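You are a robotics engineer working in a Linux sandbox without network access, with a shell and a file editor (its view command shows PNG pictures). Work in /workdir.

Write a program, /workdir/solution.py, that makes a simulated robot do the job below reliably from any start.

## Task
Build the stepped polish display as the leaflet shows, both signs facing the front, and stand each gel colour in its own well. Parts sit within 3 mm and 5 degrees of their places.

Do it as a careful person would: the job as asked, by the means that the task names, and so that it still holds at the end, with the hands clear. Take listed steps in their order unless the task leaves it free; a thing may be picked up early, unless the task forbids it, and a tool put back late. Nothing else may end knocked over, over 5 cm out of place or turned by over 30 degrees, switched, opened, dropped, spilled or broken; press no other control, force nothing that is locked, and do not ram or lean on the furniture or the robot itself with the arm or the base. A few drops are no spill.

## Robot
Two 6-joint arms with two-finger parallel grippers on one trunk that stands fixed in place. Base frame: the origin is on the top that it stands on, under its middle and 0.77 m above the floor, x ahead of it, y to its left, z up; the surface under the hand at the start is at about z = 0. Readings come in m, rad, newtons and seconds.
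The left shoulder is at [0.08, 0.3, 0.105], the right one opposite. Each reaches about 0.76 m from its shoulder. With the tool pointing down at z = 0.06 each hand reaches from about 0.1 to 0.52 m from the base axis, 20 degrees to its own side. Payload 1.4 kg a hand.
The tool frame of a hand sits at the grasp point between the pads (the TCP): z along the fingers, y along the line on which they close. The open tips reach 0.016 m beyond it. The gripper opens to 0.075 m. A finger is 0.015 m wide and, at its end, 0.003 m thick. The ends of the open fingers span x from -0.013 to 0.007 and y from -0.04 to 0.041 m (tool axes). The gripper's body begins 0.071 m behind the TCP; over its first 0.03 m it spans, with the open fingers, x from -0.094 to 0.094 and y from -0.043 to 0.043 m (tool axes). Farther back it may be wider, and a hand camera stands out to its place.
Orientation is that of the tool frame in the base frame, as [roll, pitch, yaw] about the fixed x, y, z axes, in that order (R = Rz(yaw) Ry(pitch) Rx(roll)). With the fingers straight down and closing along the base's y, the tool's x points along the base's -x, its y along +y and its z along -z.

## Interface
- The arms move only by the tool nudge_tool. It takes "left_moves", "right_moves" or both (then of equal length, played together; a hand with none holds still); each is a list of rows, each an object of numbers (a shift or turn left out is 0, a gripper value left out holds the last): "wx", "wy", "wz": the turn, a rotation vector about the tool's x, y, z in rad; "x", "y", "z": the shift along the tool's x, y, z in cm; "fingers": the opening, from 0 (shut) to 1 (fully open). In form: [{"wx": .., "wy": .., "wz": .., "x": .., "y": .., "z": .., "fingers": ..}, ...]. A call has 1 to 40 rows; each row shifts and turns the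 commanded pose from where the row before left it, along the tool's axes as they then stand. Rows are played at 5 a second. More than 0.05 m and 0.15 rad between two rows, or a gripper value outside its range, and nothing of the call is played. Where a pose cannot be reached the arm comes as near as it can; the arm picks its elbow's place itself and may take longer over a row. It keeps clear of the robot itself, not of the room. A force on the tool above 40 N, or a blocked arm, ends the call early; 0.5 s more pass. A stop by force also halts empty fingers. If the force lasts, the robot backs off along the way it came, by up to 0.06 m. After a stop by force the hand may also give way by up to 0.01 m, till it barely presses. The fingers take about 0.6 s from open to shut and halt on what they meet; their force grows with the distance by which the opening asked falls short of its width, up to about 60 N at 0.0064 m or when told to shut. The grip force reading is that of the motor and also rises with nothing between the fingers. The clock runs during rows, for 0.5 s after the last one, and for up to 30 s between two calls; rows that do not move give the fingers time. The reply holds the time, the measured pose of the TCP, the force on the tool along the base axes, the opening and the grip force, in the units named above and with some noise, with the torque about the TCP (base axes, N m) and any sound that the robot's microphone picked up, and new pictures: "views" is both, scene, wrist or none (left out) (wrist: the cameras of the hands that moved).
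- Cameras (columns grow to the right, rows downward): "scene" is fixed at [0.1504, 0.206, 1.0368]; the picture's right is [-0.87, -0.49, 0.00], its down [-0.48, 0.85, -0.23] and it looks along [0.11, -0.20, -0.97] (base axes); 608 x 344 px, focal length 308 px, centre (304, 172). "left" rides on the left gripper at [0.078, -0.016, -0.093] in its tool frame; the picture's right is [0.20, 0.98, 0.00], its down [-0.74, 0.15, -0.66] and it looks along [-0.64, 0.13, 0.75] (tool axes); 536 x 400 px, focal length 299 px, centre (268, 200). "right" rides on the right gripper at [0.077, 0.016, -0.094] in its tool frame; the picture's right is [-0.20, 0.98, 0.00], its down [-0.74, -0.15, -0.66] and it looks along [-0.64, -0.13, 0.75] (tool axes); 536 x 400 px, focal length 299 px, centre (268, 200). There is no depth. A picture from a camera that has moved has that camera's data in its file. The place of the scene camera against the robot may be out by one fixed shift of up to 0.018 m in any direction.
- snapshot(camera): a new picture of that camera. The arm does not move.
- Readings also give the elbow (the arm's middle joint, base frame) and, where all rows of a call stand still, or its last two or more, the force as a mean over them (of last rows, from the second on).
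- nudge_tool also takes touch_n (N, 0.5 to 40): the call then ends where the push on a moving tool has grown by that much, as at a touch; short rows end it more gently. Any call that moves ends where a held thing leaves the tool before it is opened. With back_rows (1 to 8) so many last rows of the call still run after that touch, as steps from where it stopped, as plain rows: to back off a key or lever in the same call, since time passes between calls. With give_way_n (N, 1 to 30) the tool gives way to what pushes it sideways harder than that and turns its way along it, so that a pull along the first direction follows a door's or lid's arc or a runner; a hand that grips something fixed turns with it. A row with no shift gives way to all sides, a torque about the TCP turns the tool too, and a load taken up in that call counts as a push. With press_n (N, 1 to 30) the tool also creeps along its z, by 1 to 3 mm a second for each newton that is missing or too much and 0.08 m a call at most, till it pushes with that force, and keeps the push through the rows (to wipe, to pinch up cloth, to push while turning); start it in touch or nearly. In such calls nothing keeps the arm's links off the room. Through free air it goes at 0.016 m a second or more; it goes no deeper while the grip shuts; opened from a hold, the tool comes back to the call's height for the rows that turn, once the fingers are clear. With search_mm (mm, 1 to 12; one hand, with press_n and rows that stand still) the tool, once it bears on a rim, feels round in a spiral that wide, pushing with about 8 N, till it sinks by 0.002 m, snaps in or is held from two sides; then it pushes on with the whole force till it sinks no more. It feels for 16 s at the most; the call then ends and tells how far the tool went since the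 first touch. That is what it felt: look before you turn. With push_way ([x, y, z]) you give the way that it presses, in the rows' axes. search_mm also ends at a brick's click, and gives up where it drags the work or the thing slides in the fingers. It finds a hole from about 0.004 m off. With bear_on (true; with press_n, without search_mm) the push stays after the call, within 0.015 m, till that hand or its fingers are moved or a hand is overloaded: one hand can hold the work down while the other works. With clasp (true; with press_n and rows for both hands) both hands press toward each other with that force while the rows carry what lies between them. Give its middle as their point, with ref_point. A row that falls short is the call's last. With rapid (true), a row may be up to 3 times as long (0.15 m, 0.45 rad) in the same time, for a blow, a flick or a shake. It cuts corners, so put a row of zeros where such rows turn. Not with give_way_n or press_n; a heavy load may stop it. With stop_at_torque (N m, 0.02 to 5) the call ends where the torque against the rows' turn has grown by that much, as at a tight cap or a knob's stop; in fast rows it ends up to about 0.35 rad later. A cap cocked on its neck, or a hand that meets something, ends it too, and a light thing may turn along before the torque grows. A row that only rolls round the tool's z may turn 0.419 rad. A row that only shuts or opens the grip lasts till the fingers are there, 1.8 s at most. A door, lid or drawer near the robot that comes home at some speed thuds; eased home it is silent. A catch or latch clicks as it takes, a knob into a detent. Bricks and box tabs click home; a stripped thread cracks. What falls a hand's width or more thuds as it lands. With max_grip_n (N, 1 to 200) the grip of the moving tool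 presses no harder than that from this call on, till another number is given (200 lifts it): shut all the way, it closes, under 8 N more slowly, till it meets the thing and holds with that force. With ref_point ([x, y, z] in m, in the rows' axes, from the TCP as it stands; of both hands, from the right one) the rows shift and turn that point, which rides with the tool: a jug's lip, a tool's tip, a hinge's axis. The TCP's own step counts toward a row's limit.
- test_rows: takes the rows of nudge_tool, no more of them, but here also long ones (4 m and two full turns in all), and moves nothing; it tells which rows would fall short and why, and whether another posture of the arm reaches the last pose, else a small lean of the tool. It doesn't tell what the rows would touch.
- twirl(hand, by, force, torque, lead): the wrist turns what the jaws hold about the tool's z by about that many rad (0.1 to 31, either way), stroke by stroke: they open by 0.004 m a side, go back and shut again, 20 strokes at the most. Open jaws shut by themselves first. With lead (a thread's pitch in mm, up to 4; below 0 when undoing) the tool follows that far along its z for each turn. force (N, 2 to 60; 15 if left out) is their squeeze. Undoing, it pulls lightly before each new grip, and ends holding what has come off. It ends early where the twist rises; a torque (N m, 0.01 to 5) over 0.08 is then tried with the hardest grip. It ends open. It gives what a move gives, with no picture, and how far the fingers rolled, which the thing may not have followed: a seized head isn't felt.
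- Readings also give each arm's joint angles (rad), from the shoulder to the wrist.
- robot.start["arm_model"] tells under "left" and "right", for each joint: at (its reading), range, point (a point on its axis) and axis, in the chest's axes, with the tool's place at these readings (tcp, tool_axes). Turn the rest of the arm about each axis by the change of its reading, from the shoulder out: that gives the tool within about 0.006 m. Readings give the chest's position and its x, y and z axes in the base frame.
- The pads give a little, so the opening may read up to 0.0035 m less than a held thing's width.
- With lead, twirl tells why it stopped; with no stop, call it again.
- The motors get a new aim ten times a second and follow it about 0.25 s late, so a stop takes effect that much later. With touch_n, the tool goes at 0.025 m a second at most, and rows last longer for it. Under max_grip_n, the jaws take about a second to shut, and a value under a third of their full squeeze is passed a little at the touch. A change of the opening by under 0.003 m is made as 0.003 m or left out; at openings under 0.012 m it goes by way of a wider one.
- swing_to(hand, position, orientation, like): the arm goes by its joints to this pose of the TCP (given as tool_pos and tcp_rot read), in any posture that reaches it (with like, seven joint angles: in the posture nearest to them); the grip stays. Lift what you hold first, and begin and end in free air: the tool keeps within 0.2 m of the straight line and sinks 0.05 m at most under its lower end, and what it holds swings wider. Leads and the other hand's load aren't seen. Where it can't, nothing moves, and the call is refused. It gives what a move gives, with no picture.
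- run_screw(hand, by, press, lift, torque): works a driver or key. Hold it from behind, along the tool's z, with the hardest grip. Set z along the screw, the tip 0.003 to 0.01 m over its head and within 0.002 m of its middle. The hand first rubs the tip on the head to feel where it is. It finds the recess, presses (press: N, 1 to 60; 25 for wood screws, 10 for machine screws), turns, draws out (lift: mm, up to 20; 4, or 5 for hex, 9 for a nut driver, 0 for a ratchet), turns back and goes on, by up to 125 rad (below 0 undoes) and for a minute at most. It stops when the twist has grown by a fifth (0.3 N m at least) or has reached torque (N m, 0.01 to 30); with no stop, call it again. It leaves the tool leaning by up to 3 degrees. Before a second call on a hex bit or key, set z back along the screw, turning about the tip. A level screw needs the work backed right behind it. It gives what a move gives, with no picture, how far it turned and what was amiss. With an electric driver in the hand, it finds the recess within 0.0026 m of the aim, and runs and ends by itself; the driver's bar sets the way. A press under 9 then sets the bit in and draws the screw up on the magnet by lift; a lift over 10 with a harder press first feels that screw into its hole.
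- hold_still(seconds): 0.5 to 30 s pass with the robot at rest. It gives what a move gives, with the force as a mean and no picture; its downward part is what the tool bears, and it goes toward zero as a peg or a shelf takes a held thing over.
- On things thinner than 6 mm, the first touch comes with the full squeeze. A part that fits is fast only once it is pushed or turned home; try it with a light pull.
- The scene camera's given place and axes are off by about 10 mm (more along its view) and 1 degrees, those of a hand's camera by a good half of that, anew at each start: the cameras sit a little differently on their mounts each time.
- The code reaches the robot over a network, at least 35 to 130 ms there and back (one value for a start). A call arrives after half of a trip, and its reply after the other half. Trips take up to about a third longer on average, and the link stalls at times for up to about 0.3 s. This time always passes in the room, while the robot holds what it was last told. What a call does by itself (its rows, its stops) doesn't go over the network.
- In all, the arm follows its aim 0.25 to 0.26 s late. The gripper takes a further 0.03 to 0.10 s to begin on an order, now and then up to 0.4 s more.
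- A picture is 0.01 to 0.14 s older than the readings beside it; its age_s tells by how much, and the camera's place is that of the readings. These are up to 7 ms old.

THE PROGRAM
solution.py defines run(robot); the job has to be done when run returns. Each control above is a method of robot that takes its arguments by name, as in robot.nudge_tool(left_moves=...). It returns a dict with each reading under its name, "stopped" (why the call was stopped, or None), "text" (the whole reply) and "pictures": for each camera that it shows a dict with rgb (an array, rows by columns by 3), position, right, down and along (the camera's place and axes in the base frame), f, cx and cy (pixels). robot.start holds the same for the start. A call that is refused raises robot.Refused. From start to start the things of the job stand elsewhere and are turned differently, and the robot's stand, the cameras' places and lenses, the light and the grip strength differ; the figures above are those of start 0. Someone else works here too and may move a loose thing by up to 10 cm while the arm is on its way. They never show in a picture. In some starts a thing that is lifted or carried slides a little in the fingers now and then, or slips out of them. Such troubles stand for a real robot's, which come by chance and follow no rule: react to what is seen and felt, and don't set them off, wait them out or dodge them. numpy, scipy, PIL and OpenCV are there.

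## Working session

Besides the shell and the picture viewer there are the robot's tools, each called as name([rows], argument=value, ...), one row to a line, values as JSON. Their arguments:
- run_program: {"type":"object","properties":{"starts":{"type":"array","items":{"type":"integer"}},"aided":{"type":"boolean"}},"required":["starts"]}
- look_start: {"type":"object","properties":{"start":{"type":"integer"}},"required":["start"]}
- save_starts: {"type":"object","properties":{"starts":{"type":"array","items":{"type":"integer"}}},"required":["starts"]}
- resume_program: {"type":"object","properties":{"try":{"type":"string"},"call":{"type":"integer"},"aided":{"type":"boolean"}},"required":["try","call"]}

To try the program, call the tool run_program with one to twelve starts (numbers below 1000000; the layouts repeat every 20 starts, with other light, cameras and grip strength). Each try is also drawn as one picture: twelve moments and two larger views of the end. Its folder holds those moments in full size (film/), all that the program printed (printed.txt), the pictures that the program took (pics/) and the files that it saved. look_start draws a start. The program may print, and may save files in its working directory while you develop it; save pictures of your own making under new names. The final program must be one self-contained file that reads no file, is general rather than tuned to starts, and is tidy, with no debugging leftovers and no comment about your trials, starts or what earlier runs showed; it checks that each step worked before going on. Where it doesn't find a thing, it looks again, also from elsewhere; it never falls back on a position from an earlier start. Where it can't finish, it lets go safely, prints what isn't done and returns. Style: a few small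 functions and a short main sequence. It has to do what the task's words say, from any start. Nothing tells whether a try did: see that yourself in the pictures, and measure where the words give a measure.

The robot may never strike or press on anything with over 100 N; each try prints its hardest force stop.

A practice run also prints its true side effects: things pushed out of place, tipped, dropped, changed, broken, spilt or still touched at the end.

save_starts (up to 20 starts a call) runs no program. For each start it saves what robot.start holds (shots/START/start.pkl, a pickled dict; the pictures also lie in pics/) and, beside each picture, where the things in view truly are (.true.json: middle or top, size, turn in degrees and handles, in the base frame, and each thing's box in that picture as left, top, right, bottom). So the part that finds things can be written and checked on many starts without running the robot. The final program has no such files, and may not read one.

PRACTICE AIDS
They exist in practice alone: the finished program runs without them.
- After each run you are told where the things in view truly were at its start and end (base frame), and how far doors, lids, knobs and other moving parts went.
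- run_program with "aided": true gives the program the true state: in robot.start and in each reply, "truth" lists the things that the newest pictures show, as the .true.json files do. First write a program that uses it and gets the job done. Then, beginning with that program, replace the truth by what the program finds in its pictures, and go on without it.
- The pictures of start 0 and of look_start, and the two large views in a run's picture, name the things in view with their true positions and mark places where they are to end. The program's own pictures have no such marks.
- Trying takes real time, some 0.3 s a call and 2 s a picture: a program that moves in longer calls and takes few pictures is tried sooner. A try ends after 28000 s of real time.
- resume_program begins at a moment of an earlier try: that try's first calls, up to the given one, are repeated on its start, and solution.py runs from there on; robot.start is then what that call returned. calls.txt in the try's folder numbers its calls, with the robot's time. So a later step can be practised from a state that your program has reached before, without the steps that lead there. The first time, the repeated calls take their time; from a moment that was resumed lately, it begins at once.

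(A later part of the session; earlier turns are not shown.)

View /workdir/runs/067_start220/film.png

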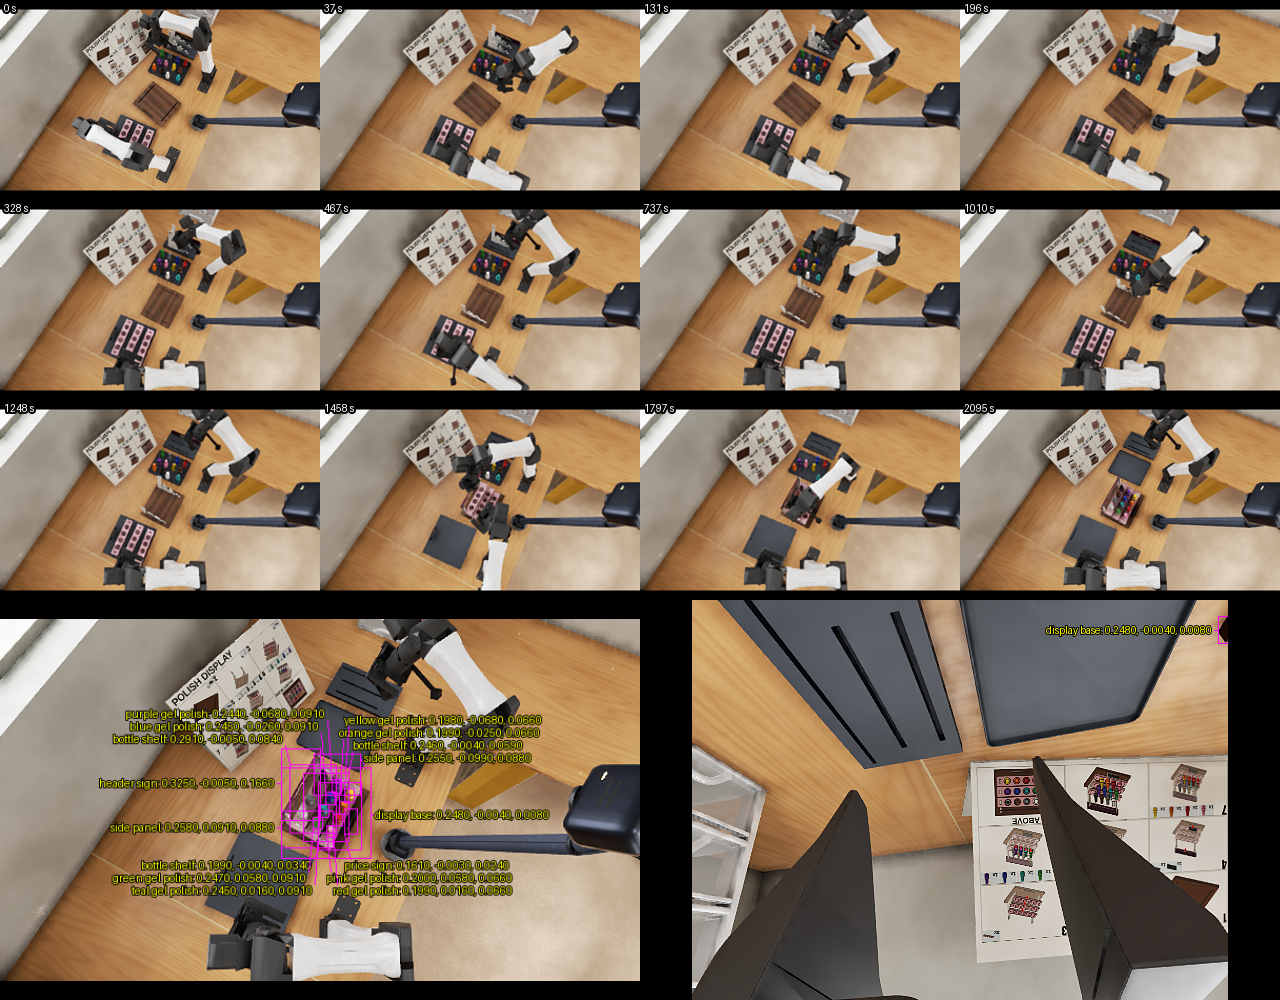

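```bash
cd /workdir; cat > sheet2.py <<'E'
import sys,glob,cv2,numpy as np,json
d,lo,hi,step,out=sys.argv[1],int(sys.argv[2]),int(sys.argv[3]),int(sys.argv[4]),sys.argv[5]
fs=sorted(glob.glob(f'runs/{d}/pics/*.png'),key=lambda f:int(f.split('/')[-1].split('_')[0]))
fs=[f for f in fs if lo<=int(f.split('/')[-1].split('_')[0])<=hi][::step]
ims=[]
for f in fs:
    im=cv2.resize(cv2.rotate(cv2.imread(f),cv2.ROTATE_180),(268,200))
    cv2.putText(im,f.split('/')[-1][:-4],(3,16),0,.55,(0,255,255),2);ims.append(im)
while len(ims)%7: ims.append(0*ims[0])
cv2.imwrite(out,np.vstack([np.hstack(ims[i:i+7]) for i in range(0,len(ims),7)]))
print(len(fs))
E
awk '$2>440 && $2<1260' runs/067_start220/calls.txt | sed -n '1p;$p'; awk '$2>323 && $2<480' runs/066_start216/calls.txt | sed -n '1p;$p'; ls runs/067_start220/pics/*.png | wc -l; ls runs/066_start216/pics/*.png | wc -l
python3 sheet2.py 067_start220 240 680 3 v/a.png; python3 sheet2.py 066_start216 160 300 1 v/b.png
```

```text
183 443.6 s nudge_tool
584 1259.5 s nudge_tool
120 324.0 s nudge_tool
202 477.2 s nudge_tool
310
214
43
49
```

View /workdir/v/a.png

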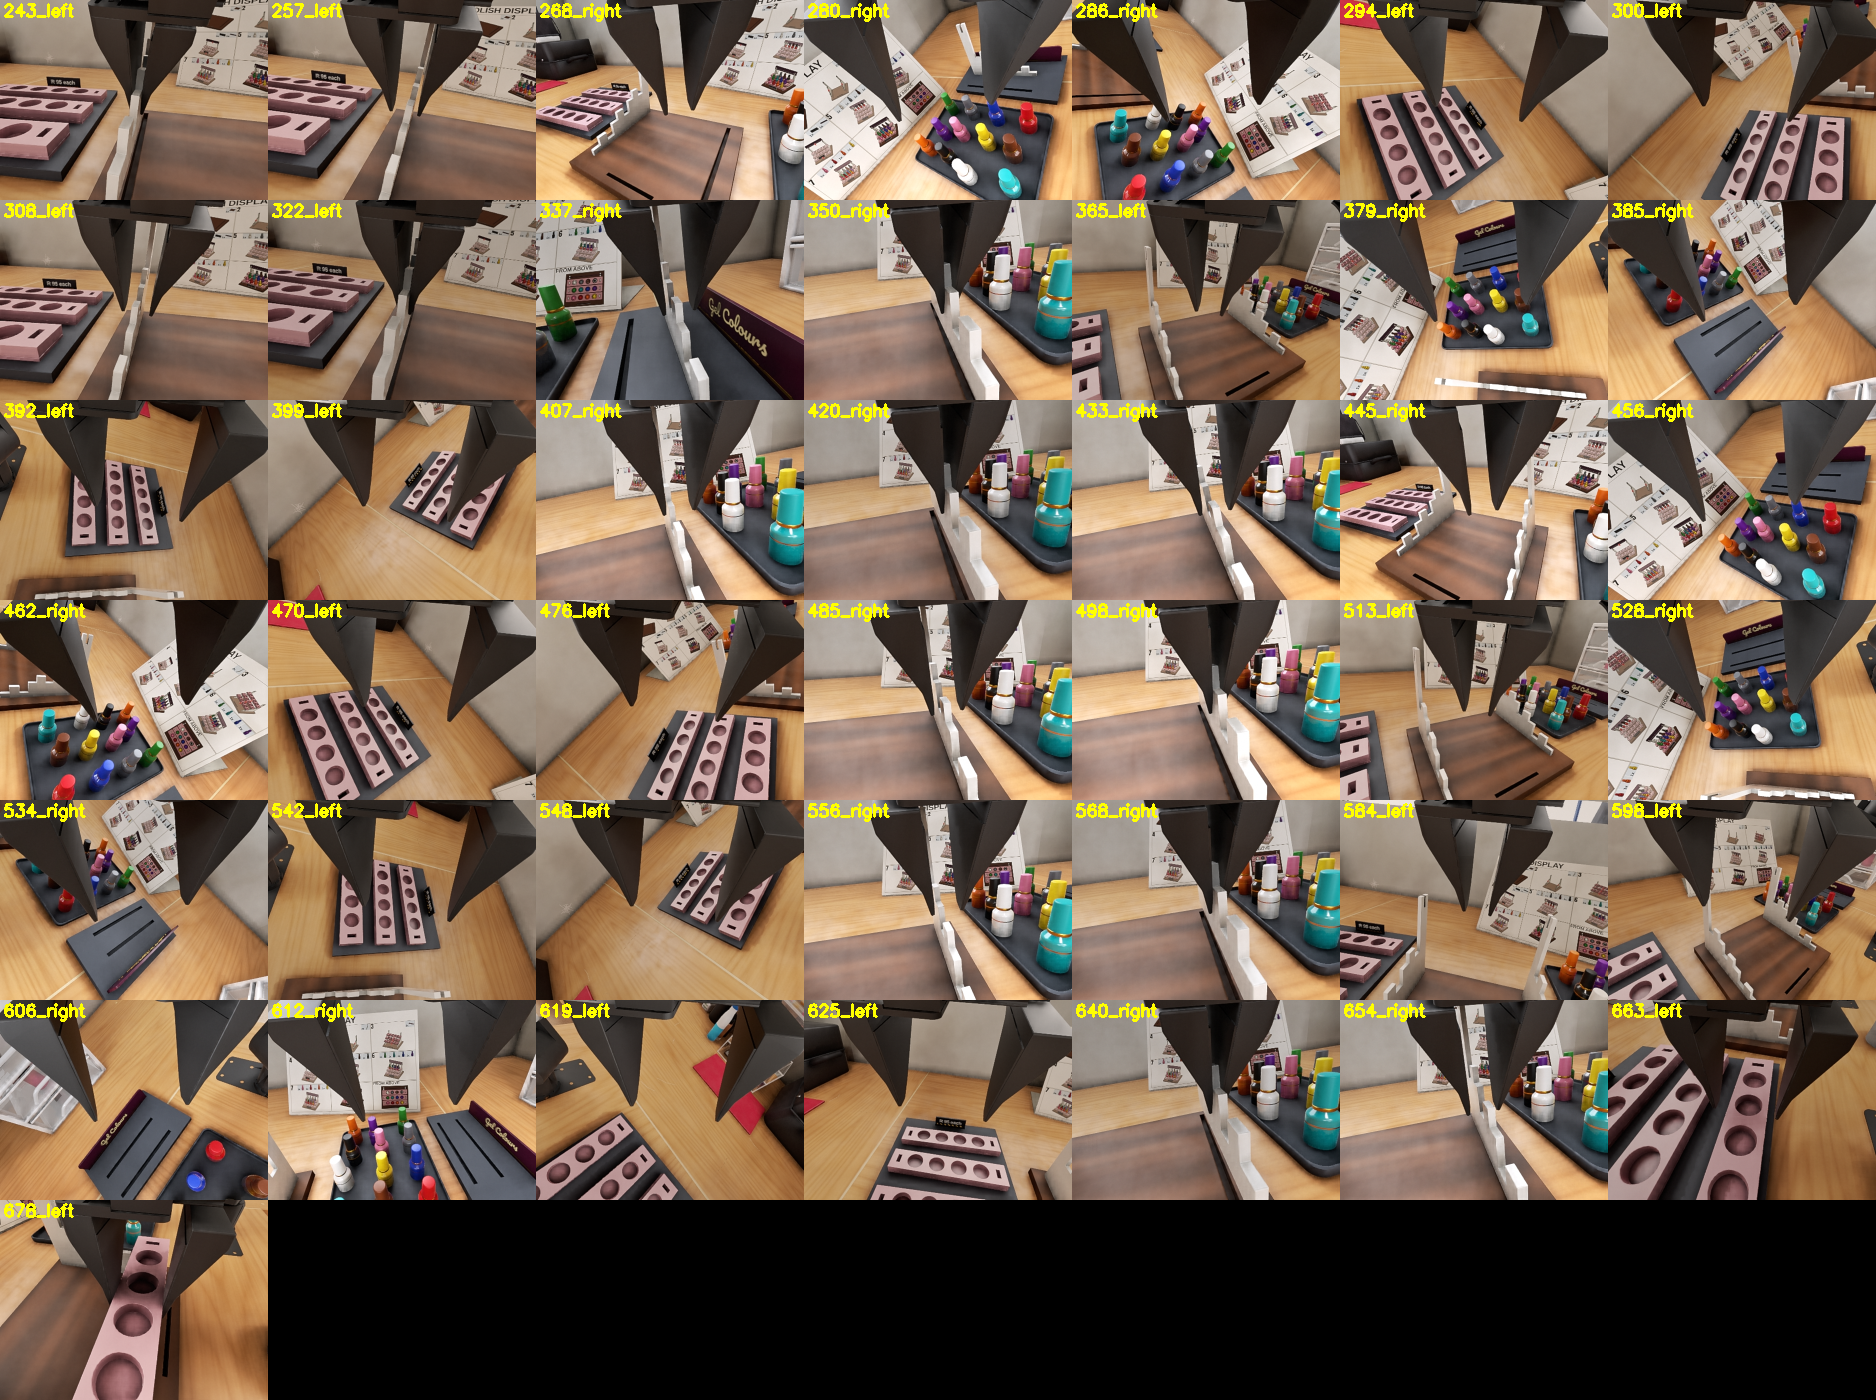

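View /workdir/v/b.png

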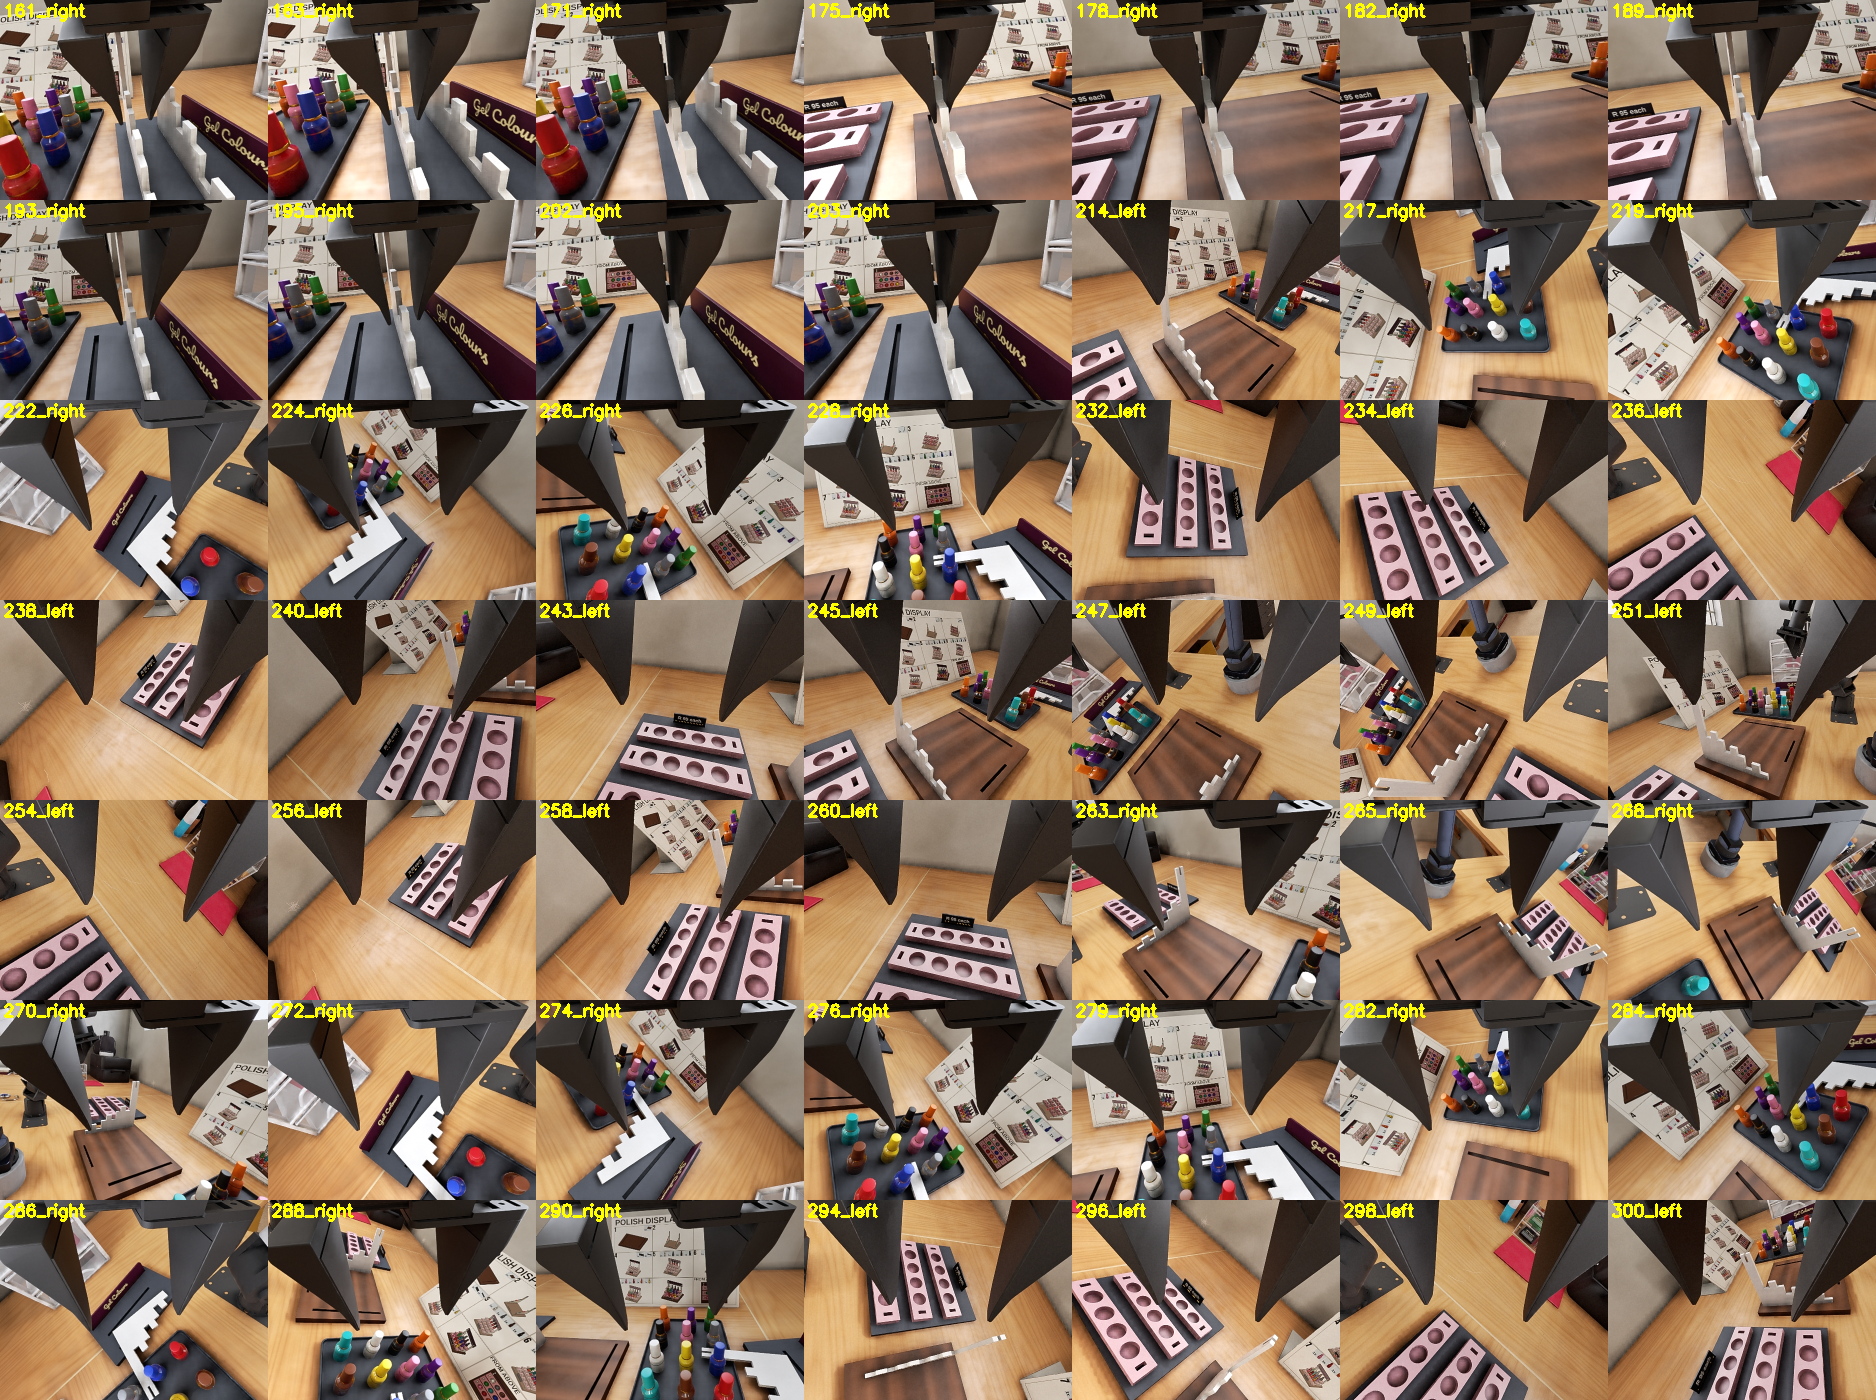

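```bash
cd /workdir; cmp solution.py runs/067_start221/solution.py && cmp solution.py runs/066_start212/solution.py && echo "same file as tried"; grep -n -i -E "open\(|imread|imwrite|pickle|truth|LOG|debug|np\.load|np\.save|trial|start [0-9]|earlier run" solution.py | head; grep -n "print(" solution.py; grep -n -E "^import|^from" solution.py; tail -45 solution.py
```

```text
same file as tried
233:    ground = cv2.morphologyEx(g, cv2.MORPH_OPEN, np.ones((9, 9)))
1084:            total -= np.log(bright / dark / 2.4) * eye[1] / norm(eye)
1099:    return [norm(np.log((seen + 15) / np.add(COLOURS[name], 15))) ** 2 for name in names]
1820:        print("The display is finished.")
1823:        print(f"Stopped, because {trouble}. Not done:", ", ".join(missing) or "the last check")
7:import contextlib
8:import dataclasses
9:import functools
10:import itertools
12:import cv2
13:import numpy as np
14:from numpy.linalg import inv, norm
15:from scipy.optimize import least_squares, linear_sum_assignment
16:from scipy.spatial import ConvexHull
17:from scipy.spatial.transform import Rotation
    setbacks = []
    while True:
        try:
            if setbacks:
                recover(cell)
            return action(cell, *arguments)
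        except Failed as trouble:
            setbacks.append(len(cell.built))
            if setbacks.count(setbacks[-1]) > 6:
                raise


def put_back(cell, arm):
    """Return the hand's load to where it was taken from."""
    place, _, opening = arm.grasped
    go(cell, arm, up(40) @ place)
    arm.settle(up(16) @ place, .6, 3)
    arm.slide(place, 3)
    let_go(arm, opening, LYING)


def finish(cell):
    """Leave both hands empty and clear of the work."""
    for arm in cell.arms:
        with contextlib.suppress(Failed, arm.robot.Refused):
            if arm.load:
                withdraw(cell, arm)
            if arm.load:
                put_back(cell, arm)
            withdraw(cell, arm)


def run(robot):
    cell = Cell(robot)
    try:
        persist(cell, survey)
        persist(cell, take_stock)
        persist(cell, turn_base)
        for stage in LEAFLET:
            persist(cell, complete, stage)
        print("The display is finished.")
    except (Failed, Missing, robot.Refused) as trouble:
        missing = [name for stage in LEAFLET for name, *_ in stage if name not in cell.built]
        print(f"Stopped, because {trouble}. Not done:", ", ".join(missing) or "the last check")
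    finish(cell)
```

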